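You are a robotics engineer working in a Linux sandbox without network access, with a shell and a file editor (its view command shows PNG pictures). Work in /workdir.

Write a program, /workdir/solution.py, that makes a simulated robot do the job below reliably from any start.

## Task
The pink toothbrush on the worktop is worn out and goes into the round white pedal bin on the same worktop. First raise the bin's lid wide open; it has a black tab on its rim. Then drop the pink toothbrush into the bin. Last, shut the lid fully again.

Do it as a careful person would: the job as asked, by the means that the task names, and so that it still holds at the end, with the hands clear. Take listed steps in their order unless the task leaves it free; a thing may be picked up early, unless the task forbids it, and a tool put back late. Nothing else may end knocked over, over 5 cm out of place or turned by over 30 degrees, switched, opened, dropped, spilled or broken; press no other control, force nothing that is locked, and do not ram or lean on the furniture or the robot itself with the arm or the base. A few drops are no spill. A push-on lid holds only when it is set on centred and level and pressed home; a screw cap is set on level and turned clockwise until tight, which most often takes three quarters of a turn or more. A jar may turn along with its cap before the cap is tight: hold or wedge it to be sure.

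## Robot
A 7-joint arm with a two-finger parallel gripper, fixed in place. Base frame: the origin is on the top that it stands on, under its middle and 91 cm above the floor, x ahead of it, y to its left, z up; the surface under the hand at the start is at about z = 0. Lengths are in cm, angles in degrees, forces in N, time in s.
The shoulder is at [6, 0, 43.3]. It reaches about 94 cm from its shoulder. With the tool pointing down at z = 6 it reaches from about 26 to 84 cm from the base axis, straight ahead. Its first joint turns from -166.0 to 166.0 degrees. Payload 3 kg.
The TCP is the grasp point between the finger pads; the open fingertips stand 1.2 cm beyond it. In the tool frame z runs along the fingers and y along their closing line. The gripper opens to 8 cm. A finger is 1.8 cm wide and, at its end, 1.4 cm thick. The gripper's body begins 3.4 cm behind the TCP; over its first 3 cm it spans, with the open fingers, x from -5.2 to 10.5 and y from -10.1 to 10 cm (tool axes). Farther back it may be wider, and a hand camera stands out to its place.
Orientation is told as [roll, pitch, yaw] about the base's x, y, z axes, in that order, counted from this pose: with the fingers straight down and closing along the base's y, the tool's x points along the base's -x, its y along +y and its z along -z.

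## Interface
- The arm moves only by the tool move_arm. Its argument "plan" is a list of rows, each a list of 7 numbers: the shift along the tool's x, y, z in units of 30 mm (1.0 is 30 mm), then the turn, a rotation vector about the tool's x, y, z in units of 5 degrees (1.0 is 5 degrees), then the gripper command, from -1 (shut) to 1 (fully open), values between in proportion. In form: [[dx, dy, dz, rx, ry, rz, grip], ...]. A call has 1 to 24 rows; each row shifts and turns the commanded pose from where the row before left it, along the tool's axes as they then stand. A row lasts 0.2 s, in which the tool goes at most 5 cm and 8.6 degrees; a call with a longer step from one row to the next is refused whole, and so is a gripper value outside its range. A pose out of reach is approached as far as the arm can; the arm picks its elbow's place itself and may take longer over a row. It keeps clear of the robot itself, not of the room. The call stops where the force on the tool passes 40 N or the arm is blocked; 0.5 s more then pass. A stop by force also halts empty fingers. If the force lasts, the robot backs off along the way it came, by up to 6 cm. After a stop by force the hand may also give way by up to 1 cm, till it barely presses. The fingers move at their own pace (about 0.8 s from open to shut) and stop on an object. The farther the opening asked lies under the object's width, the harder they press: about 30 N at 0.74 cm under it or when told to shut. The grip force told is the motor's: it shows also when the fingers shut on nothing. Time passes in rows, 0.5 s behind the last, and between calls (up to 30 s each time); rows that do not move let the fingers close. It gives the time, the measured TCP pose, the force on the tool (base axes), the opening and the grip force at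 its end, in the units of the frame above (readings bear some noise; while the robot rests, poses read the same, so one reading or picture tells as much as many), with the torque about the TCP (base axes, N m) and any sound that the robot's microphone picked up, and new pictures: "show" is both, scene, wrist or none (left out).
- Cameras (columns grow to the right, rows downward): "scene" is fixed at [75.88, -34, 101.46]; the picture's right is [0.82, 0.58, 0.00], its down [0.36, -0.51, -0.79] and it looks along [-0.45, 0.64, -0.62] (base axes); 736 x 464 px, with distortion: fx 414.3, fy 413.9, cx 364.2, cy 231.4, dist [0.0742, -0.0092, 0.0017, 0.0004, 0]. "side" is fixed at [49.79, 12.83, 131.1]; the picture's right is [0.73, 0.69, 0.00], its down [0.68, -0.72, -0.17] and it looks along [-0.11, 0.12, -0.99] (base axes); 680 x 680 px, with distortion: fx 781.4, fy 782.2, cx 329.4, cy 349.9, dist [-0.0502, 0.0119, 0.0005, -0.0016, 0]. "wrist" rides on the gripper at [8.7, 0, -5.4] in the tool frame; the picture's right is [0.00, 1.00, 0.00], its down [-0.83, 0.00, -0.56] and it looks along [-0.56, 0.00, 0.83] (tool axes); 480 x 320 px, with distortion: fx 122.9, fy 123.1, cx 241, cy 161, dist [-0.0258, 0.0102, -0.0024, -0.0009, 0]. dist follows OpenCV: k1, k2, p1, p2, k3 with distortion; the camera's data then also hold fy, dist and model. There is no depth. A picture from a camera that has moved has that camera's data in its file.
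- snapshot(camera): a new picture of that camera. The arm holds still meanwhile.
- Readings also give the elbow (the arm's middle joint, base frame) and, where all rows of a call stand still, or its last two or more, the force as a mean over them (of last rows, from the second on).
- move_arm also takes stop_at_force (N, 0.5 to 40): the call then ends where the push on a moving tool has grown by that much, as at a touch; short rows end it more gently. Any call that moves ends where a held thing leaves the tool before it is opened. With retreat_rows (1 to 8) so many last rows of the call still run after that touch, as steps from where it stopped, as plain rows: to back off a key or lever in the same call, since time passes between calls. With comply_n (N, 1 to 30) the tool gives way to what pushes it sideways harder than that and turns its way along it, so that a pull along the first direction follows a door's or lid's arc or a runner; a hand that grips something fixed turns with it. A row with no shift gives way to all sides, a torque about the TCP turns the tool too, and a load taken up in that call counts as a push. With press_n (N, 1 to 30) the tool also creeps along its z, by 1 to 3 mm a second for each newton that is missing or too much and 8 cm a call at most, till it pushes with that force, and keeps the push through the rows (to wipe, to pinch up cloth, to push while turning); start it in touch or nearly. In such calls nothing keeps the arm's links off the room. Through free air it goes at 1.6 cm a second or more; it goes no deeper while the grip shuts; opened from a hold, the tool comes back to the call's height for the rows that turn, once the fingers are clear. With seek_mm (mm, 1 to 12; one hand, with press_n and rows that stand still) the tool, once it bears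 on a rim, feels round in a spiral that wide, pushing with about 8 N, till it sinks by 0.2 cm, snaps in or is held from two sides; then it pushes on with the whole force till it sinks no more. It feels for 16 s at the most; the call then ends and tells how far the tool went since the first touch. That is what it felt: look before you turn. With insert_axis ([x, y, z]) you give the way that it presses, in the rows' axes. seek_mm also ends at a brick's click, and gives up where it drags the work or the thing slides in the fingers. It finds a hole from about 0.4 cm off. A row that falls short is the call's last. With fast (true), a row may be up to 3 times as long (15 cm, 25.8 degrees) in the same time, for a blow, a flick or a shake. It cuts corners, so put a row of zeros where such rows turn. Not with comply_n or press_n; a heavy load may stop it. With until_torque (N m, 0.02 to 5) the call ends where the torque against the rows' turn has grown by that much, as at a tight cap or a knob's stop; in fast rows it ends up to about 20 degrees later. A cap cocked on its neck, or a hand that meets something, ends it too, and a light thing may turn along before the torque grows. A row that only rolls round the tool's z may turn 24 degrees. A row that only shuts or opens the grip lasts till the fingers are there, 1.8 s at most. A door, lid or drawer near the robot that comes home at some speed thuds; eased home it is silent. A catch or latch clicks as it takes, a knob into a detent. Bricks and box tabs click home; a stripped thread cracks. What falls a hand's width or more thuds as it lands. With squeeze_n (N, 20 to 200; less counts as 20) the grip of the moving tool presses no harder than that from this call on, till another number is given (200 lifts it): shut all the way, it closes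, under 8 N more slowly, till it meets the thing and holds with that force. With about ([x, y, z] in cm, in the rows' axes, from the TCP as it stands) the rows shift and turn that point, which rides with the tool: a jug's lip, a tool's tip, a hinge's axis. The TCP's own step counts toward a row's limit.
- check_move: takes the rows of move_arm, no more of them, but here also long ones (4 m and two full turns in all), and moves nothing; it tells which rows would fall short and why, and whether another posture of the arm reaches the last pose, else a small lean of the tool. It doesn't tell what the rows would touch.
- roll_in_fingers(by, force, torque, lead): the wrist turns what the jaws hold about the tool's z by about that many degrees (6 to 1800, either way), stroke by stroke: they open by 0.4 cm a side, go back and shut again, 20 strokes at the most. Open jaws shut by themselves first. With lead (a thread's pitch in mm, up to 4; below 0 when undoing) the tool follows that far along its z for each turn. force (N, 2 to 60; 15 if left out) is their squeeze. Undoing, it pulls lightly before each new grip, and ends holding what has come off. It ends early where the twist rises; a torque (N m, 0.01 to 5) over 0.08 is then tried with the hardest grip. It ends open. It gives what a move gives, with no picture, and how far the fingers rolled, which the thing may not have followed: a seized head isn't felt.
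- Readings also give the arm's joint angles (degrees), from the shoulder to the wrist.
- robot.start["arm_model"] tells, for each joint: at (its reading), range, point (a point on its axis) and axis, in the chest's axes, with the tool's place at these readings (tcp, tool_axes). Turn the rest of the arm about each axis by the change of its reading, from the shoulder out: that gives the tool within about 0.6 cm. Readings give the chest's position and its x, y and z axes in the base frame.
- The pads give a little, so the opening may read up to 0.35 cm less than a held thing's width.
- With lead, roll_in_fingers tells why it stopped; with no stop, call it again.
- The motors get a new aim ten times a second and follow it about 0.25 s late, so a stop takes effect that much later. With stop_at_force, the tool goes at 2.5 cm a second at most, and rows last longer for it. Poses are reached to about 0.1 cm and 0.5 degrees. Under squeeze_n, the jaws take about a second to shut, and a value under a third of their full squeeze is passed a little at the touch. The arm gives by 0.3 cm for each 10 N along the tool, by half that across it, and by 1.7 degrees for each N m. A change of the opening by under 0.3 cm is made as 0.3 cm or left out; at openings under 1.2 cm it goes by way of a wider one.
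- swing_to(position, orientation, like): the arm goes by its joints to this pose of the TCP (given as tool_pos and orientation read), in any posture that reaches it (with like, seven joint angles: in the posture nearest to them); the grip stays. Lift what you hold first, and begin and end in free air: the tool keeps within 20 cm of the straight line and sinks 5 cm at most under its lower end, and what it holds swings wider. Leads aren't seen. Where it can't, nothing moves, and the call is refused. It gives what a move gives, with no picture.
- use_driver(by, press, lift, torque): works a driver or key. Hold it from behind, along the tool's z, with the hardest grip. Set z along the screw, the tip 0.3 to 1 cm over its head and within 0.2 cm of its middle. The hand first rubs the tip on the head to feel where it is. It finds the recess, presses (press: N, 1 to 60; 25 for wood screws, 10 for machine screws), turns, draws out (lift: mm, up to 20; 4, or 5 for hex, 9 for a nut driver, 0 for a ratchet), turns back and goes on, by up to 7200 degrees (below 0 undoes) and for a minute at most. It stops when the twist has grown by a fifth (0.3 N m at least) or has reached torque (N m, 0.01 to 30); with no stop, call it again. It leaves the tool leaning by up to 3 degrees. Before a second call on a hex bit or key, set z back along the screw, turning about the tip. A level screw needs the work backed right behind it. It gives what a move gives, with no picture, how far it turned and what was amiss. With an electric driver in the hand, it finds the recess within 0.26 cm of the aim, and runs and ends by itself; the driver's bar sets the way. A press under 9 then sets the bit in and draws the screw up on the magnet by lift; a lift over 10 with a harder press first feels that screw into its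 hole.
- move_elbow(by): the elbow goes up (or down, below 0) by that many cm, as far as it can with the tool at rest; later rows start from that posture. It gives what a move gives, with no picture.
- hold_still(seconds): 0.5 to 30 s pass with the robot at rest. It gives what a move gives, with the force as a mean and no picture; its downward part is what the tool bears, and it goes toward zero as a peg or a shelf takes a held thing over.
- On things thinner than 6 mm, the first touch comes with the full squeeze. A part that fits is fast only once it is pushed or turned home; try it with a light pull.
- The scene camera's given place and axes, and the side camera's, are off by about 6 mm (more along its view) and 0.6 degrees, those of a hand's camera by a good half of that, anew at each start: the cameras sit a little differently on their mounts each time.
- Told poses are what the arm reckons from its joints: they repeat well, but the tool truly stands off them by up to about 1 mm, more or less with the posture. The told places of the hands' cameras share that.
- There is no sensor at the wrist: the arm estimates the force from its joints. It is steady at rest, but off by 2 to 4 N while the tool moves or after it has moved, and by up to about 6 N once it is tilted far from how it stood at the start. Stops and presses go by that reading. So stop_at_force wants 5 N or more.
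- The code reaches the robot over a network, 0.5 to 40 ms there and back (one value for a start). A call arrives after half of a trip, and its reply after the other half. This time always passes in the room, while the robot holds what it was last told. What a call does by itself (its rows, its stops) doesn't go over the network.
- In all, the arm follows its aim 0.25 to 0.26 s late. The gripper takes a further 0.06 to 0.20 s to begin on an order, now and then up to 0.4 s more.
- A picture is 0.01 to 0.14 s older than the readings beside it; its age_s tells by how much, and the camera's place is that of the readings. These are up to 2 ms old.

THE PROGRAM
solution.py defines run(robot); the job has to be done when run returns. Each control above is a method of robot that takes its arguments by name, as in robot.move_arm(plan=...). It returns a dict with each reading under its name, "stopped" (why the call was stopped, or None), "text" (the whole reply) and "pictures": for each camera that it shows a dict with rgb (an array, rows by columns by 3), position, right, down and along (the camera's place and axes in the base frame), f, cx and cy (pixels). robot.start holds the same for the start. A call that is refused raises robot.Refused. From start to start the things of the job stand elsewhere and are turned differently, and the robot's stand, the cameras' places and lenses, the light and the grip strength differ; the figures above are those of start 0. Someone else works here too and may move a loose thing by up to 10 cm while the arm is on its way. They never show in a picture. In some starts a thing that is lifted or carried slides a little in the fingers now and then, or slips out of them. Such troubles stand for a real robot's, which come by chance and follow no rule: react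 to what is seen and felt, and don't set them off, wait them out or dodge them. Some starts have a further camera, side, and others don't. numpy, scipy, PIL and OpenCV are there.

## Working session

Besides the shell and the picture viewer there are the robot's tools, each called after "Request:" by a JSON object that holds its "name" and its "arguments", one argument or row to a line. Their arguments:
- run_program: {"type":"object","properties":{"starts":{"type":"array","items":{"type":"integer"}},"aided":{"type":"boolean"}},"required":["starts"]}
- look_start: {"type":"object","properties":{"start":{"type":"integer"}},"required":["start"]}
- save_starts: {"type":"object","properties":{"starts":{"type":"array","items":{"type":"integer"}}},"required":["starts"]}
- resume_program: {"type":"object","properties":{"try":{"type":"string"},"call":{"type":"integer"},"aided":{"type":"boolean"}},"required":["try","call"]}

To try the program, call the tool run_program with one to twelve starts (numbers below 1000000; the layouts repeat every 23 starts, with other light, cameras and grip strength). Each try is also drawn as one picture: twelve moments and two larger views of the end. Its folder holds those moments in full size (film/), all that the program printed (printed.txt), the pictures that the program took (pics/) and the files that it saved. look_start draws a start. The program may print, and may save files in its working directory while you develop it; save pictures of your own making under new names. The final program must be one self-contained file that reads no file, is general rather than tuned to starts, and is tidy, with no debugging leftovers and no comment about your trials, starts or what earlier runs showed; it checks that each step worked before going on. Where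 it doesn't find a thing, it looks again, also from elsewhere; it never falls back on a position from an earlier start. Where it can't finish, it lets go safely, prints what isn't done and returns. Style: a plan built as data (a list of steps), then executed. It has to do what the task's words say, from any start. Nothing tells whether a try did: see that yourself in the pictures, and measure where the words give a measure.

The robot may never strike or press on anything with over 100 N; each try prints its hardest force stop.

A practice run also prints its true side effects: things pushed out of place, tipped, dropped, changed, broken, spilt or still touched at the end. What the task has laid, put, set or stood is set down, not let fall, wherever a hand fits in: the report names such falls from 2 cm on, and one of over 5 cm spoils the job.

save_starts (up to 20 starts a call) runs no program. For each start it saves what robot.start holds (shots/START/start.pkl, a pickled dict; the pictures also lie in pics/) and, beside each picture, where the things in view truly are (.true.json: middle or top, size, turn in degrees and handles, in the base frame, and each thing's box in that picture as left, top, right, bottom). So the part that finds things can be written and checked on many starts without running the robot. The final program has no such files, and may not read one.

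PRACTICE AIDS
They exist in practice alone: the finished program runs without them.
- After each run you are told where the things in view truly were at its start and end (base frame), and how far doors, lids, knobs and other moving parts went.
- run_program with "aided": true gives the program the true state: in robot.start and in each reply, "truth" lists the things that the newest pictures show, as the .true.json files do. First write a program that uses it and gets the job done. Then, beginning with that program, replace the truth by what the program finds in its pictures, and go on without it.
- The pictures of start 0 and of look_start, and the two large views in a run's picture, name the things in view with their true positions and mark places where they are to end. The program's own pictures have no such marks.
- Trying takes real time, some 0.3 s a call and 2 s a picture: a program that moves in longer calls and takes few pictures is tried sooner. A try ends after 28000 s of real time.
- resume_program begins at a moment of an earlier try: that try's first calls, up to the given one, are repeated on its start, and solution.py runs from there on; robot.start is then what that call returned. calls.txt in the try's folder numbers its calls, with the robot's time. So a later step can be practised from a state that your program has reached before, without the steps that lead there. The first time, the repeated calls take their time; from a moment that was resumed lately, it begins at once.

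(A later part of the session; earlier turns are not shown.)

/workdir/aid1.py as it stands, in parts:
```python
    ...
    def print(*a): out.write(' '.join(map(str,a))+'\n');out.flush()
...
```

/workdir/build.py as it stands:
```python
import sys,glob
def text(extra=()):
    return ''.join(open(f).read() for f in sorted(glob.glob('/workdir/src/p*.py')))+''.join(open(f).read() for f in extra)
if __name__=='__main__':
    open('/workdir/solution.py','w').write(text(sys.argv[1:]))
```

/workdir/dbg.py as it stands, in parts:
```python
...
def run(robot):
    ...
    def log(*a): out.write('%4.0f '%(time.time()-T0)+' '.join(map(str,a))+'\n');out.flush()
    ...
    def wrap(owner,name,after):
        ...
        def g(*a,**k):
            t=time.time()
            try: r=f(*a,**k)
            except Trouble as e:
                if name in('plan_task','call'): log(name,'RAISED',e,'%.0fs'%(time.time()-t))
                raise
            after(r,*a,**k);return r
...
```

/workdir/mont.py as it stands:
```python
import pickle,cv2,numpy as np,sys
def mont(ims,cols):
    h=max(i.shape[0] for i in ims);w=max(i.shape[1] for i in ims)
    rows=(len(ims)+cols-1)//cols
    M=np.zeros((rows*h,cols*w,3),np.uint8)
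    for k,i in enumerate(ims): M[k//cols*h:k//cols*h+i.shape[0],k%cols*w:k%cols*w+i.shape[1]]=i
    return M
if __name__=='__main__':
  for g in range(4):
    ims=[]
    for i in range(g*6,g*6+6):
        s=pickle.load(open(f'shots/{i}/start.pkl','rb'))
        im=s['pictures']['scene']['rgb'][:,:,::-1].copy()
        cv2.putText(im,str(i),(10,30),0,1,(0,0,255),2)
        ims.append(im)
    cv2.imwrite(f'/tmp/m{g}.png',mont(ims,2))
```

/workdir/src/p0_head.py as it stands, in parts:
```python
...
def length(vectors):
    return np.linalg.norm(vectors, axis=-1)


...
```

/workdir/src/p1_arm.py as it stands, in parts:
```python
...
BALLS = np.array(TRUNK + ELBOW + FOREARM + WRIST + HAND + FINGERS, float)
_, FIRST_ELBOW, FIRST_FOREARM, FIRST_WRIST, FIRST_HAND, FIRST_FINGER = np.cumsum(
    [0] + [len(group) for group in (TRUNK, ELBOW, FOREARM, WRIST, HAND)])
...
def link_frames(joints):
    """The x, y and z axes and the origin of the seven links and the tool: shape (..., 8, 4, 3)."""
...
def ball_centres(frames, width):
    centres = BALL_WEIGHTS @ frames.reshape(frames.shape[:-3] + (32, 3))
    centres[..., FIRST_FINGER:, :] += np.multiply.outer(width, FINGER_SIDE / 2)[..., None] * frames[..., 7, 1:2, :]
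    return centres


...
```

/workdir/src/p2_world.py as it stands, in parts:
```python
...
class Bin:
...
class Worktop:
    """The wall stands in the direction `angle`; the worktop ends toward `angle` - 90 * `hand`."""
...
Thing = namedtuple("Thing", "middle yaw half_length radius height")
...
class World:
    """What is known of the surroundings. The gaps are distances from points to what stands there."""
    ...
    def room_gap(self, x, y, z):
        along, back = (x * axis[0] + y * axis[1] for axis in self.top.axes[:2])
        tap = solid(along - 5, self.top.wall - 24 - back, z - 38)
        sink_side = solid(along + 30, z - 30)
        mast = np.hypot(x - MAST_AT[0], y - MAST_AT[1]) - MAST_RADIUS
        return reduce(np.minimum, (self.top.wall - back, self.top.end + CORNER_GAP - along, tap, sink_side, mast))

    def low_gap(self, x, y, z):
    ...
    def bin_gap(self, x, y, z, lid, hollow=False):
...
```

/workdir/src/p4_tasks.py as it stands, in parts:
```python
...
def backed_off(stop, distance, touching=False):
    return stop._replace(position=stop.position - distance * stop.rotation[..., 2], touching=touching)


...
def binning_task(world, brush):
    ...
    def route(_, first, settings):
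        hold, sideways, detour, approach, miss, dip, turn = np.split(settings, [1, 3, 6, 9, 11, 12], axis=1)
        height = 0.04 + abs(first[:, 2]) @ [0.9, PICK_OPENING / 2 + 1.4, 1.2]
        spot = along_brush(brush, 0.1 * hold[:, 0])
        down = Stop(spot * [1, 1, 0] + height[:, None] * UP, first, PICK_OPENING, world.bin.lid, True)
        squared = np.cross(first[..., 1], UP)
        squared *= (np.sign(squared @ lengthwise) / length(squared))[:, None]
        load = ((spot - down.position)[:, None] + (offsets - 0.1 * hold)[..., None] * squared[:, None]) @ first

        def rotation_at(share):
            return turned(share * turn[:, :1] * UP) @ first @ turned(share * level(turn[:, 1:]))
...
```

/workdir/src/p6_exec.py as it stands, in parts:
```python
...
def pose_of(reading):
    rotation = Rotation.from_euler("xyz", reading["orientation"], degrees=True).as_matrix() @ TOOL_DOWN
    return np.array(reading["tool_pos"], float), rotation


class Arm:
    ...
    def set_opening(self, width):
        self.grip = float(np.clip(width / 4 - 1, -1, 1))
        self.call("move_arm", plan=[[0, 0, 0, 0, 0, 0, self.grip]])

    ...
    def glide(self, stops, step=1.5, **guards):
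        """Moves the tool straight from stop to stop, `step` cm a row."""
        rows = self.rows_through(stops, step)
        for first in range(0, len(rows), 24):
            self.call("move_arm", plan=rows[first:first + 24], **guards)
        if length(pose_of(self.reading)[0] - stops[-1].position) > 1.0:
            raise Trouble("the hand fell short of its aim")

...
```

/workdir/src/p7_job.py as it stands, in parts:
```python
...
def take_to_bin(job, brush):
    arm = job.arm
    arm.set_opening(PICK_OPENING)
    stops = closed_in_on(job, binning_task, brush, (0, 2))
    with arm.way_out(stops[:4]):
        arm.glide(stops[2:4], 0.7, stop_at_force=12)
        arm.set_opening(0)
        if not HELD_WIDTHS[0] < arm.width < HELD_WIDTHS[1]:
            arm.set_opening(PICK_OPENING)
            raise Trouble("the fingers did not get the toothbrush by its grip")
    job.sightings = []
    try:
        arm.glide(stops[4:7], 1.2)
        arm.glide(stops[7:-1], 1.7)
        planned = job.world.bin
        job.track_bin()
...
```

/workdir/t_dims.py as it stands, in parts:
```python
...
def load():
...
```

View /workdir/runs/017_start107/film.png

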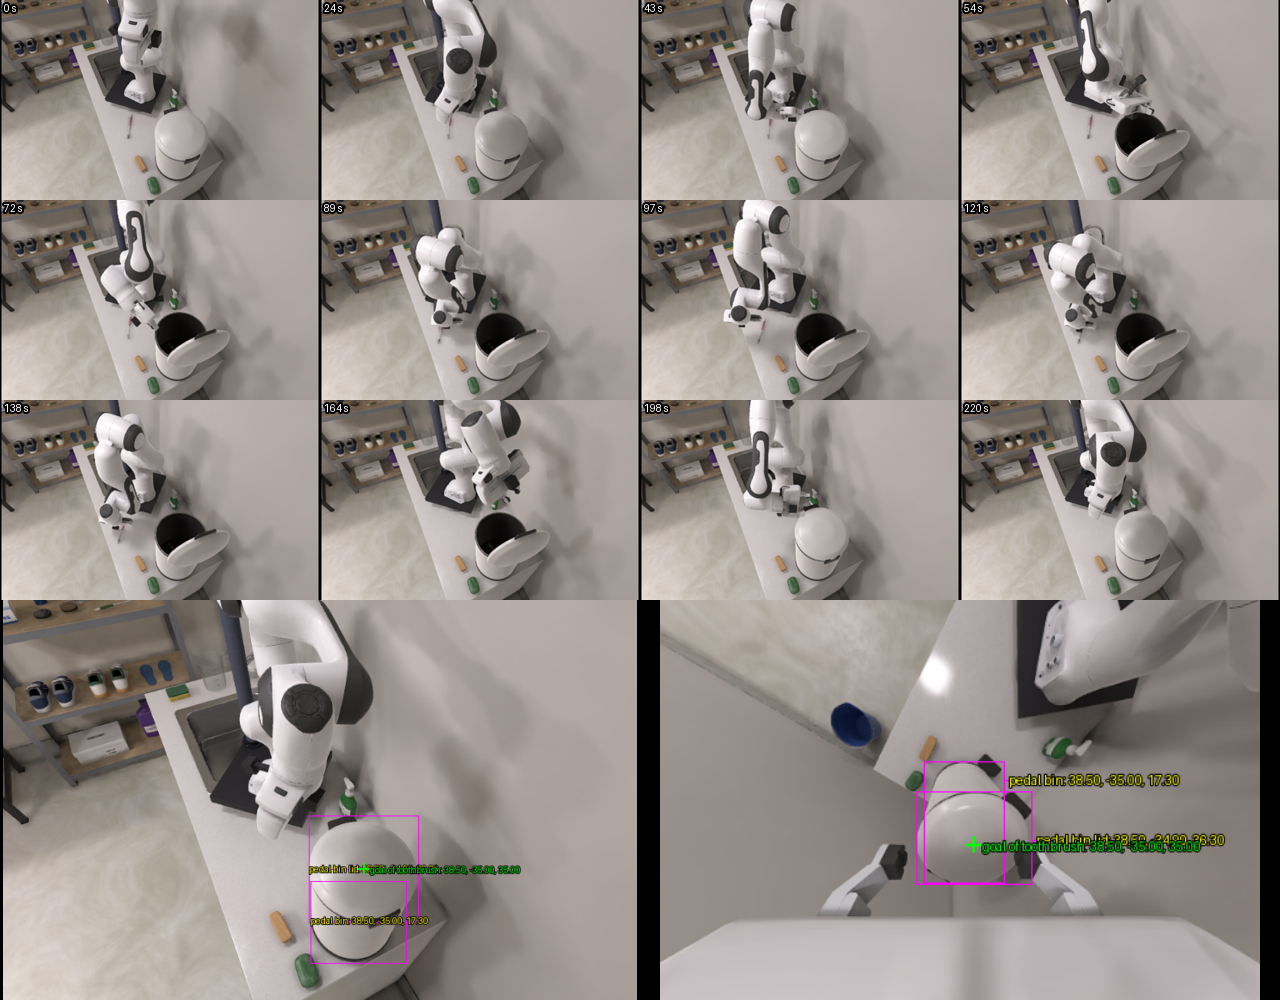

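```bash
cd /workdir && cat > calls.py <<'E'
from dev import *
np.set_printoptions(precision=2,suppress=True,linewidth=220)
C=pickle.load(open(f'runs/{sys.argv[1]}/calls.pkl','rb'))
for c in C:
    r=c['r']
    if float(sys.argv[2])<=r['clock']<=float(sys.argv[3]):
        p,R=pose_of(r);low=p[2]-abs(R[2])@[.9,r['gripper_width']/2+1.4,1.2]
        print(r['clock'],len(c['k'].get('plan',[])),{k:v for k,v in c['k'].items() if k!='plan'},r['tool_pos'],r['orientation'],'low %.2f'%low,'F',r['contact_force'],'w',r['gripper_width'],r['joint angles'],r['stopped'] or '')
E
python calls.py 017_start107 112 150; sed -n 68,80p runs/017_start107/calls.txt
```

```text
112.8 4 {} [-4.94, -23.68, 8.82] [-3.6, 26.4, -77.0] low 7.17 F [-3.0, 2.8, 0.7] w 3.59 [-83.6, 22.9, -22.3, 161.3, -21.1, 20.3, -8.6] 
114.1 4 {} [-2.83, -25.94, 9.5] [-1.0, 20.6, -78.0] low 8.01 F [-1.8, 0.8, 0.3] w 3.59 [-88.2, 20.0, -16.0, 161.9, -14.7, 17.5, -11.5] 
115.2 3 {} [-1.47, -27.58, 10.04] [0.0, 17.1, -79.3] low 8.63 F [-3.2, 1.4, 0.7] w 3.59 [-90.5, 18.6, -11.9, 162.0, -10.5, 15.7, -12.5] 
115.9 1 {} [-1.33, -27.52, 10.08] [0.6, 16.6, -78.6] low 8.64 F [-2.2, 2.3, 1.3] w 3.59 [-91.4, 18.3, -11.1, 162.4, -10.0, 15.4, -13.7] 
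118.1 5 {} [-1.69, -26.01, 3.82] [0.1, 16.7, -79.8] low 2.41 F [-2.0, 0.6, 0.5] w 3.59 [-92.5, 33.4, -10.1, 159.1, -9.0, 3.6, -12.7] 
123.3 10 {} [-1.32, -27.69, 10.13] [0.1, 16.2, -79.8] low 8.72 F [-0.5, 0.8, 1.4] w 3.59 [-90.6, 18.3, -11.6, 162.4, -9.1, 14.9, -13.2] 
125.2 1 {} [-1.32, -27.7, 10.11] [0.1, 16.2, -79.8] low 8.70 F [-0.5, 1.0, 1.2] w 3.59 [-90.6, 18.3, -11.6, 162.4, -9.1, 14.9, -13.2] 
130.5 4 {} [-1.43, -28.27, 10.21] [0.1, 16.2, -79.8] low 8.80 F [-1.3, 2.6, 1.4] w 3.59 [-90.8, 18.4, -11.3, 161.5, -8.8, 15.7, -13.4] 
131.8 4 {} [-1.55, -28.69, 10.3] [-0.2, 15.4, -79.9] low 8.89 F [-1.5, 1.4, 0.9] w 3.59 [-90.5, 18.3, -11.7, 161.4, -9.0, 15.0, -13.3] 
133.2 4 {} [-1.53, -28.79, 10.33] [-0.2, 15.0, -79.5] low 8.93 F [0.4, 1.6, 0.8] w 3.59 [-90.6, 18.3, -11.6, 161.5, -9.0, 14.5, -13.5] 
134.5 4 {} [-1.51, -28.47, 10.34] [-0.3, 15.8, -80.1] low 8.92 F [-1.9, 0.2, 1.5] w 3.59 [-90.1, 18.3, -12.0, 161.5, -9.1, 15.4, -12.9] 
135.8 4 {} [-1.38, -28.25, 10.09] [0.2, 15.9, -79.4] low 8.68 F [-3.5, 0.4, 1.6] w 3.59 [-90.7, 18.6, -11.3, 161.7, -8.7, 15.0, -13.8] 
137.1 4 {} [-1.41, -27.92, 10.2] [-0.2, 16.2, -79.9] low 8.79 F [-1.9, -0.2, 0.3] w 3.59 [-89.8, 18.3, -12.2, 162.1, -9.2, 15.1, -12.9] 
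138.2 3 {} [-1.25, -27.68, 10.08] [0.2, 16.7, -79.8] low 8.66 F [-3.9, -0.8, 0.2] w 3.59 [-90.3, 18.4, -11.6, 162.1, -8.7, 15.6, -13.3] 
138.9 1 {} [-1.38, -27.73, 10.09] [0.2, 16.7, -79.8] low 8.67 F [-1.5, 0.6, 1.3] w 3.59 [-90.4, 18.5, -11.7, 162.0, -8.7, 15.7, -13.5] 
141.1 5 {} [-1.59, -25.85, 3.81] [0.3, 16.4, -79.7] low 2.39 F [-1.4, -0.1, 1.8] w 3.59 [-92.7, 33.4, -9.6, 159.5, -7.5, 2.9, -14.1] 
143.5 5 {'stop_at_force': 12} [-1.68, -25.33, 1.44] [0.4, 15.8, -79.7] low 0.02 F [-1.3, 2.9, 1.8] w 3.59 [-93.6, 39.1, -8.9, 157.7, -7.4, -1.6, -14.1] 
144.4 1 {} [-1.67, -25.33, 1.44] [0.4, 15.8, -79.7] low 0.03 F [-1.5, 2.5, 1.8] w 1.43 [-93.6, 39.1, -8.9, 157.7, -7.4, -1.6, -14.1] 
147.5 13 {} [2.24, -29.75, 10.45] [0.3, 16.3, -79.7] low 9.04 F [-1.4, 1.7, -1.2] w 1.43 [-87.5, 18.1, -7.8, 160.1, -5.3, 17.8, -10.2] 
68 110.2 s move_arm
69 111.5 s move_arm
70 112.8 s move_arm
71 114.1 s move_arm
72 115.2 s move_arm
73 115.9 s move_arm
74 115.9 s snapshot
75 118.1 s move_arm
76 118.1 s snapshot
77 120.8 s move_arm
78 123.3 s move_arm
79 123.3 s snapshot
80 124.0 s snapshot
```

```bash
cd /workdir && cat > audit.py <<'E'
from dev import *
np.set_printoptions(precision=1,suppress=True,linewidth=220)
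for run in sorted(glob.glob(f'runs/{sys.argv[1]}*')):
    if not os.path.exists(run+'/calls.pkl'): continue
    C=pickle.load(open(run+'/calls.pkl','rb'));S=pickle.load(open(run+'/shots.pkl','rb'))
    cl=[Thing(*x) for x in S[-1]['world'][2]];top=Worktop(*S[-1]['world'][0]);best={}
    for c in C:
        r=c['r']
        if not c['world']: continue
        w=World(top,Bin(*c['world'][1]),cl);fr=link_frames(np.array(r['joint angles']));cen=ball_centres(fr,r['gripper_width'])[FIRST_ELBOW:];rad=BALLS[FIRST_ELBOW:,4]
        x,y,z=cen.T.copy();n=FIRST_FINGER-FIRST_ELBOW;h=FIRST_HAND-FIRST_ELBOW
        for k,g in (('room',w.room_gap(x,y,z)-rad),('low',w.low_gap(x,y,z)-rad),('binarm',(w.bin_gap(x,y,z,w.bin.lid)-rad)[:h])):
            if k not in best or g.min()<best[k][0]: best[k]=(g.min(),r['clock'],g.argmin()+FIRST_ELBOW)
    F=max((length(np.array(c['r']['contact_force'])),c['r']['clock']) for c in C)
    th=[c['r']['clock'] for c in C if 'thud' in c['r']['text']]
    txt=open(run+'/out.txt').read()
    print(run[5:],'L%d'%(int(run.split('start')[1])%23),' '.join(f'{k} {v[0]:.1f}@{v[1]:.0f}#{v[2]}' for k,v in best.items()),'F %.0f@%.0f'%F,'thud',th,'off',txt.count('TRAVEL OFF'),'inbin',txt.count('inbin True'),txt.count('inbin False'))
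E
python audit.py 017; cat runs/017_start110/out.txt | grep -n -B3 -A3 thud; python - <<'E'
import json
print(json.load(open('/workdir/shots/0/pics/000_scene.true.json')) if 0 else '')
import sys;sys.path.insert(0,'/workdir')
import lib
print(lib.load(0)[1]['toothbrush'])
E
```

```text
017_start103 L11 room 4.0@196#24 low 2.5@122#44 binarm 4.7@149#28 F 4@176 thud [136.5] off 0 inbin 1 0
017_start104 L12 room 5.4@115#21 low 1.8@89#35 binarm 4.4@115#28 F 5@45 thud [102.8] off 0 inbin 1 0
017_start105 L13 room 2.1@63#42 low 8.2@114#35 binarm 4.2@130#24 F 5@63 thud [129.5] off 0 inbin 1 0
017_start106 L14 room 3.2@59#41 low 3.6@108#21 binarm 4.7@137#26 F 7@85 thud [125.3] off 0 inbin 1 0
017_start107 L15 room 5.6@171#21 low 3.2@89#47 binarm 4.7@171#28 F 8@210 thud [159.0] off 0 inbin 1 0
017_start108 L16 room 2.0@142#42 low 3.4@93#21 binarm 4.7@107#21 F 4@131 thud [107.9] off 0 inbin 1 0
017_start109 L17 room 0.6@153#51 low 0.7@98#42 binarm 7.0@153#26 F 9@153 thud [113.1] off 0 inbin 1 0
017_start110 L18 room 2.3@162#42 low 1.9@115#34 binarm 3.8@108#21 F 2@10 thud [128.8, 174.8] off 0 inbin 1 0
017_start111 L19 room 3.7@340#47 low 1.0@340#21 binarm 2.6@115#28 F 6@91 thud [355.3] off 4 inbin 1 0
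017_start112 L20 room 3.3@164#42 low 1.8@92#41 binarm 5.2@114#16 F 4@80 thud [129.0] off 0 inbin 1 0
017_start113 L21 room 2.3@150#51 low 4.6@95#35 binarm 4.9@131#28 F 5@163 thud [113.7] off 0 inbin 1 0
017_start125 L10 room 4.5@38#24 low 6.4@89#47 binarm -0.7@146#12 F 6@43 thud [108.2] off 0 inbin 1 0
32- 195   refit slack 0.87 cost 0.46
33- 197      #65 [] [0.4, 0.2, 1.3] w 1.41 [28.93, -42.55, 1.35] t 115.0
34- 206 track 16 (38.0 -17.0 223.0 91.4) like 0.81 3
35: 209      #71 ['heard: thud'] [-1.0, 0.7, 0.2] w 3.61 [40.8, -18.77, 40.06] t 128.8
36- 214 plan looking way 0.80 slack 0.99 cost 0.04 [-79. -20.  39. 118.  14.  93. -18.] []
37- 224 track 17 (38.0 -17.0 223.0 91.7) like 0.88 3
38- 225 inbin True
--
40- 248 track 18 (38.0 -17.0 223.3 90.6) like 0.87 3
41- 249   refit slack 0.90 cost 0.69
42- 250      #90 [] [-0.4, 0.1, -0.5] w 7.99 [44.69, -11.04, 64.94] t 157.8
43: 265      #95 ['heard: thud'] [-0.3, 1.2, 0.1] w 7.99 [28.05, -30.81, 35.21] t 174.8
44- 276 track 21 (38.1 -17.1 221.9 0.5) like 0.66 1
45- 276 plan looking way 1.00 slack 0.99 cost 0.04 [-74. -37.  -1. 134.   2.  99. -19.] []
46- 288 PRINT Done: the toothbrush is in the bin and the lid is shut.

{'name': 'toothbrush', 'centre': [27.3, 9.9, 0.8], 'size': [19.0, 1.5, 1.7], 'yaw': -78.0, 'tilt': 0, 'foot_top_z': [0.0, 1.7], 'handles': [[26.5, 13.6, 0.4]], 'box': [291, 350, 329, 410]}
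```

```bash
cd /workdir && python calls.py 017_start110 156 178; grep -n "plan closing" runs/017_start110/out.txt;  python calls.py 017_start109 140 160; grep -E "track|final|closing" runs/017_start109/out.txt; python calls.py 017_start125 135 152
```

```text
157.8 1 {} [44.69, -11.04, 64.94] [31.7, 28.8, -71.1] low 61.13 F [-0.4, 0.1, -0.5] w 7.99 [-79.8, -36.9, 28.7, 121.5, 56.7, 106.1, 30.3] 
161.7 11 {'stop_at_force': 15} [45.76, -8.23, 59.87] [29.2, 22.5, -63.7] low 56.13 F [-0.1, 0.6, 0.2] w 7.99 [-76.7, -39.4, 33.1, 127.0, 54.3, 100.7, 21.3] 
165.4 15 {} [35.29, -18.33, 55.85] [38.8, 12.5, -59.6] low 51.44 F [0.4, 0.3, -0.7] w 7.99 [-80.7, -41.9, 18.6, 139.6, 49.2, 98.2, -4.9] 
169.1 16 {} [29.2, -29.71, 41.12] [86.5, 43.1, -67.6] low 36.52 F [0.0, 0.2, -0.9] w 7.99 [-88.0, -6.4, 2.4, 150.5, 72.0, 99.8, -13.1] 
171.5 9 {'stop_at_force': 15} [28.52, -30.35, 37.82] [98.0, 51.0, -64.9] low 33.65 F [-1.3, -0.8, -1.1] w 7.99 [-88.7, 1.7, 0.6, 151.9, 76.9, 102.0, -13.0] 
174.8 14 {'stop_at_force': 15} [28.05, -30.81, 35.21] [105.2, 54.6, -62.6] low 31.28 F [-0.3, 1.2, 0.1] w 7.99 [-89.0, 8.0, -0.4, 151.9, 79.4, 103.2, -14.5] 
176.4 5 {} [22.44, -32.24, 34.27] [105.1, 54.5, -62.6] low 30.33 F [1.3, -0.6, 0.2] w 7.99 [-93.0, 11.8, -5.5, 148.0, 71.0, 107.1, -15.7] 
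39: 233 plan closing way 1.00 slack 0.89 cost 0.75 [-78. -36.  27. 121.  54. 106.  24.] [-11.  62. -46.  18. -22.  19.  10.   1.  80.   8.]
141.2 4 {} [48.17, -29.97, 69.06] [0.0, -43.9, -37.6] low 67.57 F [0.4, -0.7, 0.4] w 3.57 [-28.4, -29.2, -5.4, 126.8, -8.0, 38.6, 7.7] 
142.5 4 {} [49.25, -27.96, 70.33] [8.3, -52.1, -36.6] low 68.61 F [-0.7, -0.6, 0.3] w 3.57 [-21.1, -32.1, -10.4, 131.4, -0.7, 27.9, 0.3] 
143.9 4 {} [49.45, -26.31, 71.65] [20.6, -59.8, -41.7] low 69.74 F [0.3, -0.7, -1.0] w 3.57 [-11.9, -35.6, -16.6, 136.0, 6.4, 17.4, -6.5] 
145.2 4 {} [47.54, -24.11, 68.34] [33.2, -52.3, -44.4] low 65.95 F [-0.3, -1.4, 1.4] w 3.57 [-2.9, -42.3, -24.5, 140.3, 13.3, 24.2, -11.7] 
146.5 4 {} [46.16, -20.4, 64.8] [45.6, -45.1, -43.6] low 61.96 F [-0.6, -1.4, 1.0] w 3.57 [5.8, -49.7, -31.9, 145.1, 20.0, 30.1, -16.8] 
147.8 4 {} [44.97, -15.24, 61.97] [59.4, -39.2, -40.2] low 58.80 F [-0.3, -1.8, 1.3] w 3.57 [14.9, -58.1, -39.3, 150.2, 27.1, 35.2, -22.4] 
149.9 1 {} [44.98, -15.28, 61.96] [59.6, -38.9, -40.4] low 58.05 F [0.2, -2.0, 1.3] w 5.77 [14.9, -58.0, -39.4, 150.1, 27.2, 35.4, -22.3] 
153.4 9 {'stop_at_force': 15} [49.95, -12.79, 59.64] [53.9, -37.4, -34.3] low 55.76 F [-5.3, -6.7, 0.4] w 5.84 [22.3, -48.9, -40.6, 146.7, 28.5, 32.3, -23.6] 
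156.9 15 {} [40.08, -23.93, 56.44] [40.6, -18.2, -32.7] low 52.64 F [0.0, -1.8, 0.6] w 5.77 [3.6, -44.6, -43.5, 137.8, 13.8, 62.9, -13.3] 
 110 final 90.0
 128 track 1 (42.4 -22.2 230.5 0.0) like 0.80 3
 160 track 4 (41.6 -22.8 228.3 90.5) like 0.90 1
 266 track 10 (41.6 -22.8 228.4 91.4) like 0.85 2
 282 track 11 (41.6 -22.8 228.4 91.4) like 0.89 3
 294 plan closing way 1.00 slack -0.16 cost 2.54 [ 16. -59. -40. 150.  25.  35. -21.] [-19.  23.   2. -12. -22.  -7. -24.  -0.  57.   6.]
 307 track 12 (41.6 -22.8 228.8 90.5) like 0.78 3
 327 track 15 (41.5 -22.9 227.8 0.0) like 0.86 1
135.0 1 {} [46.8, 28.99, 64.14] [37.0, -24.8, 133.9] low 59.94 F [-0.2, 0.1, -0.6] w 8.01 [16.6, 27.5, 20.4, 50.8, 11.3, 143.4, -97.4] 
138.3 8 {'stop_at_force': 15} [42.6, 27.71, 59.5] [37.0, -26.2, 133.9] low 55.32 F [0.7, -1.2, 0.7] w 8.01 [12.7, 11.9, 20.1, 80.3, 13.1, 129.9, -104.2] 
141.7 14 {} [36.43, 40.1, 55.5] [54.4, -0.7, 144.5] low 50.40 F [-2.9, -0.2, -1.9] w 8.01 [37.0, 34.4, 26.4, 56.3, -7.6, 146.2, -82.2] 
145.6 17 {} [27.39, 49.44, 41.64] [53.9, 3.9, 149.8] low 36.52 F [-2.0, -0.6, -3.6] w 8.01 [47.2, 41.7, 28.3, 66.1, -7.3, 129.5, -71.3] 
147.3 6 {'stop_at_force': 15} [27.44, 49.48, 38.79] [50.9, 2.1, 149.7] low 33.81 F [-0.4, 0.4, -4.5] w 8.01 [46.7, 39.3, 26.6, 73.0, -6.4, 121.5, -73.8] 
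150.2 12 {'stop_at_force': 15} [27.48, 49.4, 36.51] [49.2, 1.0, 148.4] low 31.62 F [-0.5, 0.5, -2.7] w 8.01 [45.3, 38.4, 26.7, 77.5, -5.5, 115.9, -73.9] 
151.7 5 {} [29.76, 53.31, 40.34] [49.1, 1.0, 148.8] low 35.45 F [0.4, -0.8, -2.5] w 8.01 [51.2, 50.1, 25.5, 51.1, -8.3, 130.2, -73.9] 
```

```bash
cd /workdir && grep -L "'side'" runs/017*/out.txt; python - <<'E'
p='src/p7_job.py';s=open(p).read()
s=s.replace("""        arm.glide(stops[2:4], 0.7, stop_at_force=12)
        arm.set_opening(0)
""","""        arm.glide([stops[2], backed_off(stops[3], 0.35)], 0.6, stop_at_force=12)
        with suppress(Trouble):
            arm.glide(stops[3:4], 0.07, stop_at_force=8)
        arm.set_opening(0)
""")
open(p,'w').write(s)
p='src/p4_tasks.py';s=open(p).read()
s=s.replace("height = 0.04 + abs","height = 0.07 + abs")
open(p,'w').write(s)
s=open('dbg.py').read()
s=s.replace("""log(name,'RAISED',e,'%.0fs'%(time.time()-t))""","""log(name,'RAISED',e,'%.0fs'%(time.time()-t),*[J[0].arm.reading[k] for k in('clock','tool_pos','orientation','gripper_width','contact_force')])""")
open('dbg.py','w').write(s)
E
python build.py dbg.py
```

```text
(no output)
```

Request:
{"name": "run_program", "arguments": {
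  "starts": [114,115,116,117,118,119,120,121,122,123,124,148]
}}

```text
start 114: the program ran to its end; ended at 174 s after 96 calls; force stops 0; side effects: none; picture: runs/018_start114/film.png
truly, at the start (base frame, cm): pedal bin lid middle [35.1, -51.7, 36.3], turned to -0.0 degrees (shut 0.0, open 94.0); toothbrush middle [12.1, -21.8, 0.8], turned -169.0 degrees; pedal bin middle [35.2, -51.7, 17.3], turned -71.0 degrees
truly, at the end (base frame, cm): pedal bin lid middle [32.8, -51.2, 36.3], turned to -0.0 degrees (shut 0.0, open 94.0); pedal bin middle [32.9, -51.2, 17.3], turned -77.0 degrees
truly, parts that move: pedal bin lid turns from 0 (shut) to 94 (open) degrees: -0 at the start, -0 to 90.1 on the way, -0 at the end; pedal turns from 0 (shut) to 6 (open) degrees: -0 at the start, -0 to -0 on the way, -0 at the end; top sink unit drawer slides from 0 (shut) to 475 (open) mm: 0 at the start, 0 to 0 on the way, 0 at the end; soap dispenser pump slides from 0 (shut) to 13 (open) mm: -0 at the start, -0 to -0 on the way, -0 at the end; second sink unit drawer slides from 0 (shut) to 475 (open) mm: 0 at the start, 0 to 0 on the way, 0 at the end
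Done: the toothbrush is in the bin and the lid is shut.

start 115: the program ran to its end; ended at 247 s after 138 calls; force stops 0; side effects: none; picture: runs/018_start115/film.png
truly, at the start (base frame, cm): pedal bin lid middle [49.7, 28.1, 36.3], turned to -0.0 degrees (shut 0.0, open 94.0); toothbrush middle [27.3, 9.9, 0.8], turned -78.0 degrees; pedal bin middle [49.8, 28.1, 17.3], turned -85.0 degrees
truly, at the end (base frame, cm): pedal bin lid middle [49.7, 28.0, 36.3], turned to -0.0 degrees (shut 0.0, open 94.0); pedal bin middle [49.8, 28.0, 17.3], turned -84.0 degrees
truly, parts that move: pedal bin lid turns from 0 (shut) to 94 (open) degrees: -0 at the start, -0 to 90 on the way, -0 at the end; soap dispenser pump slides from 0 (shut) to 13 (open) mm: -0 at the start, -0 to -0 on the way, -0 at the end; pedal turns from 0 (shut) to 6 (open) degrees: -0 at the start, -0 to -0 on the way, -0 at the end; top sink unit drawer slides from 0 (shut) to 475 (open) mm: 0 at the start, 0 to 0 on the way, 0 at the end; second sink unit drawer slides from 0 (shut) to 475 (open) mm: 0 at the start, 0 to 0 on the way, 0 at the end
drop the toothbrush into the bin: the toothbrush is gone from its place
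drop the toothbrush into the bin: a move was stopped (stopped in row 15: the held thing left the tool; the commanded pose is now the measured one)
Done: the toothbrush is in the bin and the lid is shut.

start 116: the program ran to its end; ended at 186 s after 93 calls; force stops 0; side effects: none; picture: runs/018_start116/film.png
truly, at the start (base frame, cm): pedal bin lid middle [58.4, -16.3, 36.3], turned to -0.0 degrees (shut 0.0, open 94.0); toothbrush middle [33.2, -2.0, 0.8], turned 76.0 degrees; pedal bin middle [58.4, -16.4, 17.3], turned -161.0 degrees
truly, at the end (base frame, cm): pedal bin lid middle [58.4, -16.3, 36.3], turned to -0.0 degrees (shut 0.0, open 94.0); pedal bin middle [58.4, -16.4, 17.3], turned -161.0 degrees
truly, parts that move: pedal bin lid turns from 0 (shut) to 94 (open) degrees: -0 at the start, -0 to 90.4 on the way, -0 at the end; soap dispenser pump slides from 0 (shut) to 13 (open) mm: -0 at the start, -0 to -0 on the way, -0 at the end; pedal turns from 0 (shut) to 6 (open) degrees: -0 at the start, -0 to -0 on the way, -0 at the end
Done: the toothbrush is in the bin and the lid is shut.

start 117: the program ran to its end; ended at 187 s after 105 calls; force stops 0; side effects: none; picture: runs/018_start117/film.png
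truly, at the start (base frame, cm): pedal bin lid middle [33.7, -48.8, 36.3], turned to -0.0 degrees (shut 0.0, open 94.0); toothbrush middle [11.6, -19.1, 0.8], turned 168.0 degrees; pedal bin middle [33.6, -48.9, 17.3], turned 135.0 degrees
truly, at the end (base frame, cm): pedal bin lid middle [33.7, -48.8, 36.3], turned to -0.0 degrees (shut 0.0, open 94.0); pedal bin middle [33.6, -48.9, 17.3], turned 135.0 degrees
truly, parts that move: pedal bin lid turns from 0 (shut) to 94 (open) degrees: -0 at the start, -0 to 90.5 on the way, -0 at the end; soap dispenser pump slides from 0 (shut) to 13 (open) mm: -0 at the start, -0 to -0 on the way, -0 at the end; pedal turns from 0 (shut) to 6 (open) degrees: -0 at the start, -0 to -0 on the way, -0 at the end; second sink unit drawer slides from 0 (shut) to 475 (open) mm: 0 at the start, 0 to 0 on the way, 0 at the end; third sink unit drawer slides from 0 (shut) to 475 (open) mm: 0 at the start, 0 to 0 on the way, 0 at the end
Done: the toothbrush is in the bin and the lid is shut.

start 118: the program ran to its end; ended at 196 s after 107 calls; force stops 0; side effects: none; picture: runs/018_start118/film.png
truly, at the start (base frame, cm): pedal bin lid middle [53.0, -19.2, 36.3], turned to -0.0 degrees (shut 0.0, open 94.0); toothbrush middle [16.6, -16.1, 0.8], turned 163.0 degrees; pedal bin middle [53.1, -19.2, 17.3], turned -64.0 degrees
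truly, at the end (base frame, cm): pedal bin lid middle [52.5, -19.9, 36.3], turned to -0.0 degrees (shut 0.0, open 94.0); pedal bin middle [52.6, -19.9, 17.3], turned -62.0 degrees
truly, parts that move: pedal bin lid turns from 0 (shut) to 94 (open) degrees: -0 at the start, -0 to 87.9 on the way, -0 at the end; pedal turns from 0 (shut) to 6 (open) degrees: -0 at the start, -0 to -0 on the way, -0 at the end; soap dispenser pump slides from 0 (shut) to 13 (open) mm: -0 at the start, -0 to -0 on the way, -0 at the end; third sink unit drawer slides from 0 (shut) to 475 (open) mm: 0 at the start, 0 to 0 on the way, 0 at the end
Done: the toothbrush is in the bin and the lid is shut.

start 119: the program ran to its end; ended at 205 s after 117 calls; force stops 0; side effects: none; picture: runs/018_start119/film.png
truly, at the start (base frame, cm): pedal bin lid middle [47.3, -17.5, 36.3], turned to -0.0 degrees (shut 0.0, open 94.0); toothbrush middle [4.7, -26.0, 0.8], turned 73.0 degrees; pedal bin middle [47.4, -17.4, 17.3], turned -46.0 degrees
truly, at the end (base frame, cm): pedal bin lid middle [47.3, -17.5, 36.3], turned to -0.0 degrees (shut 0.0, open 94.0); pedal bin middle [47.4, -17.4, 17.3], turned -46.0 degrees
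truly, parts that move: pedal bin lid turns from 0 (shut) to 94 (open) degrees: -0 at the start, -0 to 90.6 on the way, -0 at the end; pedal turns from 0 (shut) to 6 (open) degrees: -0 at the start, -0 to -0 on the way, -0 at the end; top sink unit drawer slides from 0 (shut) to 475 (open) mm: 0 at the start, 0 to 0 on the way, 0 at the end; soap dispenser pump slides from 0 (shut) to 13 (open) mm: -0 at the start, -0 to -0 on the way, -0 at the end; second sink unit drawer slides from 0 (shut) to 475 (open) mm: 0 at the start, 0 to 0 on the way, 0 at the end
drop the toothbrush into the bin: the toothbrush lies otherwise than it did
Done: the toothbrush is in the bin and the lid is shut.

start 120: the program ran to its end; ended at 215 s after 126 calls; force stops 0; side effects: none; picture: runs/018_start120/film.png
truly, at the start (base frame, cm): pedal bin lid middle [39.4, -18.9, 36.3], turned to -0.0 degrees (shut 0.0, open 94.0); toothbrush middle [1.6, -26.4, 0.8], turned 29.0 degrees; pedal bin middle [39.3, -18.8, 17.3], turned 67.0 degrees
truly, at the end (base frame, cm): pedal bin lid middle [39.4, -18.9, 36.3], turned to -0.0 degrees (shut 0.0, open 94.0); pedal bin middle [39.3, -18.8, 17.3], turned 67.0 degrees
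truly, parts that move: pedal bin lid turns from 0 (shut) to 94 (open) degrees: -0 at the start, -0 to 90.3 on the way, -0 at the end; pedal turns from 0 (shut) to 6 (open) degrees: -0 at the start, -0 to -0 on the way, -0 at the end; soap dispenser pump slides from 0 (shut) to 13 (open) mm: -0 at the start, -0 to -0 on the way, -0 at the end; top sink unit drawer slides from 0 (shut) to 475 (open) mm: 0 at the start, 0 to 0 on the way, 0 at the end
drop the toothbrush into the bin: a move was stopped (stopped in row 5: the held thing left the tool; the commanded pose is now the measured one)
Done: the toothbrush is in the bin and the lid is shut.

start 121: the program ran to its end; ended at 232 s after 114 calls; force stops 0; side effects: none; picture: runs/018_start121/film.png
truly, at the start (base frame, cm): pedal bin lid middle [42.0, 19.7, 36.3], turned to -0.0 degrees (shut 0.0, open 94.0); toothbrush middle [13.0, -21.6, 0.8], turned -15.0 degrees; pedal bin middle [42.1, 19.7, 17.3], turned -88.0 degrees
truly, at the end (base frame, cm): pedal bin lid middle [42.3, 19.6, 36.3], turned to -0.0 degrees (shut 0.0, open 94.0); pedal bin middle [42.4, 19.6, 17.3], turned -88.0 degrees
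truly, parts that move: pedal bin lid turns from 0 (shut) to 94 (open) degrees: -0 at the start, -0 to 89.6 on the way, -0 at the end; soap dispenser pump slides from 0 (shut) to 13 (open) mm: -0 at the start, -0 to -0 on the way, -0 at the end; pedal turns from 0 (shut) to 6 (open) degrees: -0 at the start, -0 to -0 on the way, -0 at the end; top sink unit drawer slides from 0 (shut) to 475 (open) mm: 0 at the start, 0 to 0 on the way, 0 at the end; second sink unit drawer slides from 0 (shut) to 475 (open) mm: 0 at the start, 0 to 0 on the way, 0 at the end
Done: the toothbrush is in the bin and the lid is shut.

start 122: the program ran to its end; ended at 567 s after 354 calls; force stops 0; side effects: none; picture: runs/018_start122/film.png
truly, at the start (base frame, cm): pedal bin lid middle [17.0, -46.1, 36.3], turned to -0.0 degrees (shut 0.0, open 94.0); toothbrush middle [4.3, -25.9, 0.8], turned -178.0 degrees; pedal bin middle [17.1, -46.1, 17.3], turned -67.0 degrees
truly, at the end (base frame, cm): pedal bin lid middle [29.9, -40.6, 47.5], turned to 90.2 degrees (shut 0.0, open 94.0); toothbrush middle [-3.7, -40.6, 0.7], turned -172.0 degrees; pedal bin middle [17.1, -46.1, 17.3], turned -67.0 degrees
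truly, parts that move: pedal bin lid turns from 0 (shut) to 94 (open) degrees: -0 at the start, -0 to 90.2 on the way, 90.2 at the end; pedal turns from 0 (shut) to 6 (open) degrees: -0 at the start, -0 to -0 on the way, -0 at the end; top sink unit drawer slides from 0 (shut) to 475 (open) mm: 0 at the start, 0 to 0 on the way, 0 at the end; second sink unit drawer slides from 0 (shut) to 475 (open) mm: 0 at the start, 0 to 0 on the way, 0 at the end; soap dispenser pump slides from 0 (shut) to 13 (open) mm: -0 at the start, -0 to -0 on the way, -0 at the end
drop the toothbrush into the bin: a move was stopped (stopped in row 15: the held thing left the tool; the commanded pose is now the measured one)
drop the toothbrush into the bin: the fingers did not get the toothbrush by its grip
drop the toothbrush into the bin: the fingers did not get the toothbrush by its grip
drop the toothbrush into the bin: the fingers did not get the toothbrush by its grip
drop the toothbrush into the bin: the fingers did not get the toothbrush by its grip
drop the toothbrush into the bin: the fingers did not get the toothbrush by its grip
drop the toothbrush into the bin: the fingers did not get the toothbrush by its grip
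drop the toothbrush into the bin: the fingers did not get the toothbrush by its grip
drop the toothbrush into the bin: the fingers did not get the toothbrush by its grip
drop the toothbrush into the bin: the fingers did not get the toothbrush by its grip
drop the toothbrush into the bin: the fingers did not get the toothbrush by its grip
drop the toothbrush into the bin: the fingers did not get the toothbrush by its grip
drop the toothbrush into the bin: the fingers did not get the toothbrush by its grip
drop the toothbrush into the bin: the fingers did not get the toothbrush by its grip
Not done: drop the toothbrush into the bin; shut the lid; take the hand clear

start 123: the program ran to its end; ended at 175 s after 96 calls; force stops 0; side effects: none; picture: runs/018_start123/film.png
truly, at the start (base frame, cm): pedal bin lid middle [36.8, -47.7, 36.3], turned to -0.0 degrees (shut 0.0, open 94.0); toothbrush middle [10.3, -18.4, 0.8], turned 98.0 degrees; pedal bin middle [36.8, -47.6, 17.3], turned -25.0 degrees
truly, at the end (base frame, cm): pedal bin lid middle [34.0, -47.3, 36.3], turned to -0.0 degrees (shut 0.0, open 94.0); pedal bin middle [34.1, -47.2, 17.3], turned -20.0 degrees
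truly, parts that move: pedal bin lid turns from 0 (shut) to 94 (open) degrees: -0 at the start, -0 to 86.6 on the way, -0 at the end; pedal turns from 0 (shut) to 6 (open) degrees: -0 at the start, -0 to -0 on the way, -0 at the end; top sink unit drawer slides from 0 (shut) to 475 (open) mm: 0 at the start, 0 to 0 on the way, 0 at the end; soap dispenser pump slides from 0 (shut) to 13 (open) mm: -0 at the start, -0 to -0 on the way, -0 at the end
Done: the toothbrush is in the bin and the lid is shut.

start 124: the program ran to its end; ended at 217 s after 128 calls; force stops 0; side effects: none; picture: runs/018_start124/film.png
truly, at the start (base frame, cm): pedal bin lid middle [58.5, -16.7, 36.3], turned to -0.0 degrees (shut 0.0, open 94.0); toothbrush middle [20.9, -35.7, 0.8], turned -82.0 degrees; pedal bin middle [58.6, -16.6, 17.3], turned -61.0 degrees
truly, at the end (base frame, cm): pedal bin lid middle [58.0, -18.3, 36.3], turned to -0.0 degrees (shut 0.0, open 94.0); pedal bin middle [58.1, -18.2, 17.3], turned -56.0 degrees
truly, parts that move: pedal bin lid turns from 0 (shut) to 94 (open) degrees: -0 at the start, -0 to 89 on the way, -0 at the end; pedal turns from 0 (shut) to 6 (open) degrees: -0 at the start, -0 to -0 on the way, -0 at the end; soap dispenser pump slides from 0 (shut) to 13 (open) mm: -0 at the start, -0 to -0 on the way, -0 at the end; top sink unit drawer slides from 0 (shut) to 475 (open) mm: 0 at the start, 0 to 0 on the way, 0 at the end; second sink unit drawer slides from 0 (shut) to 475 (open) mm: 0 at the start, 0 to 0 on the way, 0 at the end; third sink unit drawer slides from 0 (shut) to 475 (open) mm: 0 at the start, 0 to 0 on the way, 0 at the end
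drop the toothbrush into the bin: a move was stopped (stopped in row 12: the held thing left the tool; the commanded pose is now the measured one)
Done: the toothbrush is in the bin and the lid is shut.

start 148: the program ran to its end; ended at 187 s after 99 calls; force stops 0; side effects: none; picture: runs/018_start148/film.png
truly, at the start (base frame, cm): pedal bin lid middle [32.3, 37.9, 36.3], turned to -0.0 degrees (shut 0.0, open 94.0); toothbrush middle [24.6, -8.6, 0.8], turned -151.0 degrees; pedal bin middle [32.3, 37.8, 17.3], turned -156.0 degrees
truly, at the end (base frame, cm): pedal bin lid middle [32.3, 37.7, 36.3], turned to -0.0 degrees (shut 0.0, open 94.0); pedal bin middle [32.4, 37.6, 17.3], turned -156.0 degrees
truly, parts that move: pedal bin lid turns from 0 (shut) to 94 (open) degrees: -0 at the start, -0 to 89.7 on the way, -0 at the end; pedal turns from 0 (shut) to 6 (open) degrees: -0 at the start, -0 to -0 on the way, -0 at the end; top sink unit drawer slides from 0 (shut) to 475 (open) mm: 0 at the start, 0 to 0 on the way, 0 at the end; second sink unit drawer slides from 0 (shut) to 475 (open) mm: 0 at the start, 0 to 0 on the way, 0 at the end; soap dispenser pump slides from 0 (shut) to 13 (open) mm: -0 at the start, -0 to -0 on the way, -0 at the end
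Done: the toothbrush is in the bin and the lid is shut.
```

```bash
cd /workdir && python audit.py 018; sed -n 14,75p runs/018_start122/out.txt; grep -h -E "\] w 1\.|\] w 0\.[1-9]" runs/018_start122/out.txt | awk '{print $8}' | tr '\n' ' '; echo; grep -h "left the tool" runs/01[78]*/out.txt | grep RAISED | cut -c1-20,140-
```

```text
018_start114 L22 room 1.8@147#51 low 2.3@96#35 binarm 4.4@113#26 F 5@44 thud [111.0, 159.1] off 0 inbin 1 0
018_start115 L0 room 5.3@46#21 low 1.6@88#42 binarm 2.9@86#28 F 4@82 thud [184.3] off 0 inbin 1 0
018_start116 L1 room 3.4@112#21 low 2.7@94#48 binarm 4.1@106#28 F 6@55 thud [117.6] off 0 inbin 1 0
018_start117 L2 room 3.1@54#44 low 2.9@105#34 binarm 5.3@95#24 F 5@78 thud [119.1] off 0 inbin 1 0
018_start118 L3 room 2.5@161#48 low 3.1@114#21 binarm 4.7@105#24 F 6@56 thud [127.7] off 0 inbin 1 0
018_start119 L4 room 1.9@176#51 low 2.8@126#47 binarm 7.2@176#26 F 6@50 thud [142.9] off 0 inbin 1 0
018_start120 L5 room 5.1@44#24 low 6.8@128#41 binarm -3.5@193#10 F 4@193 thud [146.0, 197.6] off 0 inbin 1 0
018_start121 L6 room 3.2@216#24 low 0.7@138#35 binarm 4.5@174#28 F 7@115 thud [156.4] off 0 inbin 1 0
018_start122 L7 room 5.1@17#12 low 1.9@274#30 binarm 3.4@89#21 F 7@46 thud [] off 0 inbin 0 0
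018_start123 L8 room 5.5@121#21 low 2.1@92#47 binarm 4.5@106#21 F 6@53 thud [107.2] off 0 inbin 1 0
018_start124 L9 room 1.6@187#48 low 1.4@121#53 binarm 5.9@148#26 F 6@54 thud [136.0] off 0 inbin 1 0
018_start148 L10 room 4.4@53#24 low 6.4@106#21 binarm -1.0@164#12 F 4@177 thud [126.2] off 0 inbin 1 0
 118   sight 5 (array([  7.7, -25.9]), '183 pink 0.31 head 0.188 d 155')
 120   sight 6 None
 121   sight 7 None
 122      #31 [] [-3.3, 1.4, -2.4] w 3.6 [21.12, -44.59, 61.68] t 64.2
 140 plan binning way 0.35 slack 0.35 cost 2.17 [  23.  -27. -137.  166.   16.    8.   45.] [ 11. -34. -13. -33. -28. -30. -39.  -8.   2.  -6.   3.  29.  67.  -6.   5.]
 153   sight 8 (array([  7.8, -25.7]), '182 pink 0.33 head 0.046 d 19')
 155   refit slack 0.32 cost 2.28
 157   sight 9 (array([  7.8, -25.8]), '182 pink 0.33 head 0.026 d 13')
 157   refit slack 0.33 cost 2.31
 161      #47 [] [-2.9, 0.2, 0.1] w 1.32 [6.56, -25.82, 1.61] t 89.9
 168 call RAISED a move was stopped (stopped in row 15: the held thing left the tool; the commanded pose is now the measured one) 4s 96.7 [-3.88, -37.37, 29.52] [-0.7, 26.6, -153.0] 0.0 [-2.2, 0.9, -3.3]
 170 PRINT drop the toothbrush into the bin: a move was stopped (stopped in row 15: the held thing left the tool; the commanded pose is now the measured one)
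 172 track 10 (17.2 -46.0 203.5 89.9) like 0.64 2
 173   sight 11 (array([ -0.2, -39.9]), '200 pink 0.28 head 0.010 d 147')
 175   sight 12 None
 176   sight 13 (array([ -0.2, -39.9]), '199 pink 0.25 head 0.067 d 39')
 177      #54 [] [-1.8, 0.3, -3.9] w 3.6 [-3.87, -37.36, 29.49] t 100.8
 216 plan binning way 1.00 slack 0.20 cost 1.09 [   7.  -47. -129.  143.  -61.   27.  -80.] [  2. -14.   1. -27. -24.  -9. -51. -17.   3. -10.  -2.  30.  18.  -6.  -5.]
 224   sight 14 (array([ -0. , -39.8]), '199 pink 0.34 head 0.200 d 19')
 225   refit slack 0.19 cost 1.09
 226   sight 15 (array([  0.4, -39.7]), '199 pink 0.32 head 0.143 d 14')
 227   refit slack 0.19 cost 1.18
 229      #73 [] [-1.5, -0.5, -1.6] w 1.01 [-0.05, -39.9, 1.56] t 136.1
 229      #74 [] [-1.2, -0.4, -1.6] w 3.6 [-0.05, -39.89, 1.56] t 137.2
 230 PRINT drop the toothbrush into the bin: the fingers did not get the toothbrush by its grip
 233 track 16 (17.2 -46.0 204.1 89.6) like 0.75 3
 234   sight 17 (array([ -0.1, -39.9]), '7 pink 0.25 head 0.000 d 147')
 235   sight 18 None
 236   sight 19 (array([  0.1, -39.8]), '188 pink 0.33 head 0.200 d 18')
 236      #80 [] [-0.9, 0.0, -2.8] w 3.6 [-2.6, -39.96, 10.26] t 141.7
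 258 plan binning way 1.00 slack 0.20 cost 0.98 [   6.  -49. -128.  143.  -67.   29.  -74.] [  5. -15.   2. -26. -31. -12. -57. -19.   3. -10.  -2.  30.   6.  -7.  -6.]
 268   sight 20 (array([  0.1, -39.8]), '188 pink 0.33 head 0.200 d 19')
 270   refit slack 0.20 cost 0.98
 271   sight 21 (array([  0.4, -39.8]), '188 pink 0.32 head 0.153 d 14')
 272   refit slack 0.20 cost 1.08
 275      #94 [] [-2.0, 0.4, -1.8] w 0.98 [-0.32, -39.86, 1.62] t 169.8
 276      #95 [] [-2.0, 0.5, -1.9] w 3.6 [-0.31, -39.86, 1.62] t 170.9
 277 PRINT drop the toothbrush into the bin: the fingers did not get the toothbrush by its grip
 279 track 22 (17.0 -46.3 203.4 90.8) like 0.79 3
 280   sight 23 (array([ -0. , -39.9]), '6 pink 0.28 head 0.000 d 147')
 282   sight 24 None
 283   sight 25 (array([  0.1, -39.8]), '188 pink 0.33 head 0.200 d 19')
 283      #101 [] [-0.4, 0.4, -2.4] w 3.6 [-2.49, -39.8, 10.3] t 175.3
 297 plan binning way 1.00 slack 0.20 cost 0.99 [   5.  -50. -127.  143.  -68.   29.  -73.] [  6. -15.   2. -31. -39.   3. -44. -16.   9.  -4.  -1.  33. -16. -10.  -7.]
 311   sight 26 (array([  0.2, -39.8]), '188 pink 0.33 head 0.200 d 19')
 311   refit slack 0.20 cost 1.00
 313   sight 27 (array([  0.4, -39.8]), '188 pink 0.32 head 0.160 d 14')
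 313   refit slack 0.20 cost 1.10
 316      #117 [] [-0.4, -0.3, -1.0] w 0.98 [-0.39, -39.9, 1.56] t 206.1
 317      #118 [] [-0.4, -0.2, -0.9] w 3.6 [-0.39, -39.91, 1.56] t 207.2
 319 PRINT drop the toothbrush into the bin: the fingers did not get the toothbrush by its grip
 320 track 28 (17.0 -46.2 203.6 90.8) like 0.79 3
 322   sight 29 (array([ -0.1, -39.9]), '7 pink 0.27 head 0.000 d 147')
 323   sight 30 None
 324   sight 31 (array([  0.1, -39.8]), '188 pink 0.33 head 0.200 d 19')
 325      #124 [] [-1.0, -0.5, -2.2] w 3.6 [-2.51, -39.76, 10.26] t 211.6
 335 plan binning way 1.00 slack 0.20 cost 1.01 [   3.  -51. -126.  142.  -68.   31.  -73.] [  6. -13.   5. -30. -30. -11. -55. -20.   6.  -9.  -1.  19. -33. -14.   4.]
 347   sight 32 (array([  0.1, -39.8]), '188 pink 0.33 head 0.200 d 19')
 348   refit slack 0.20 cost 1.01
 350   sight 33 (array([  0.2, -39.8]), '188 pink 0.32 head 0.150 d 14')
 350   refit slack 0.20 cost 1.07
 353      #140 [] [-2.0, 0.3, -1.2] w 0.98 [-0.46, -39.94, 1.62] t 241.9
1.32 1.01 0.98 0.98 0.98 0.98 0.98 0.98 0.98 0.98 0.98 0.98 0.98 0.98 
 442 call RAISED a m
 215 call RAISED a m[24.77, 26.39, 8.55] [1.2, 20.4, -92.3] 0.0 [0.5, -0.1, 0.5]
 177 call RAISED a m-1.57, -29.5, 4.18] [0.0, 10.0, -150.4] 0.0 [1.5, 0.5, -1.0]
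 168 call RAISED a m-3.88, -37.37, 29.52] [-0.7, 26.6, -153.0] 0.0 [-2.2, 0.9, -3.3]
 145 call RAISED a m23.81, -31.53, 10.34] [0.4, 3.1, -81.9] 0.0 [1.1, 0.1, -3.1]
```

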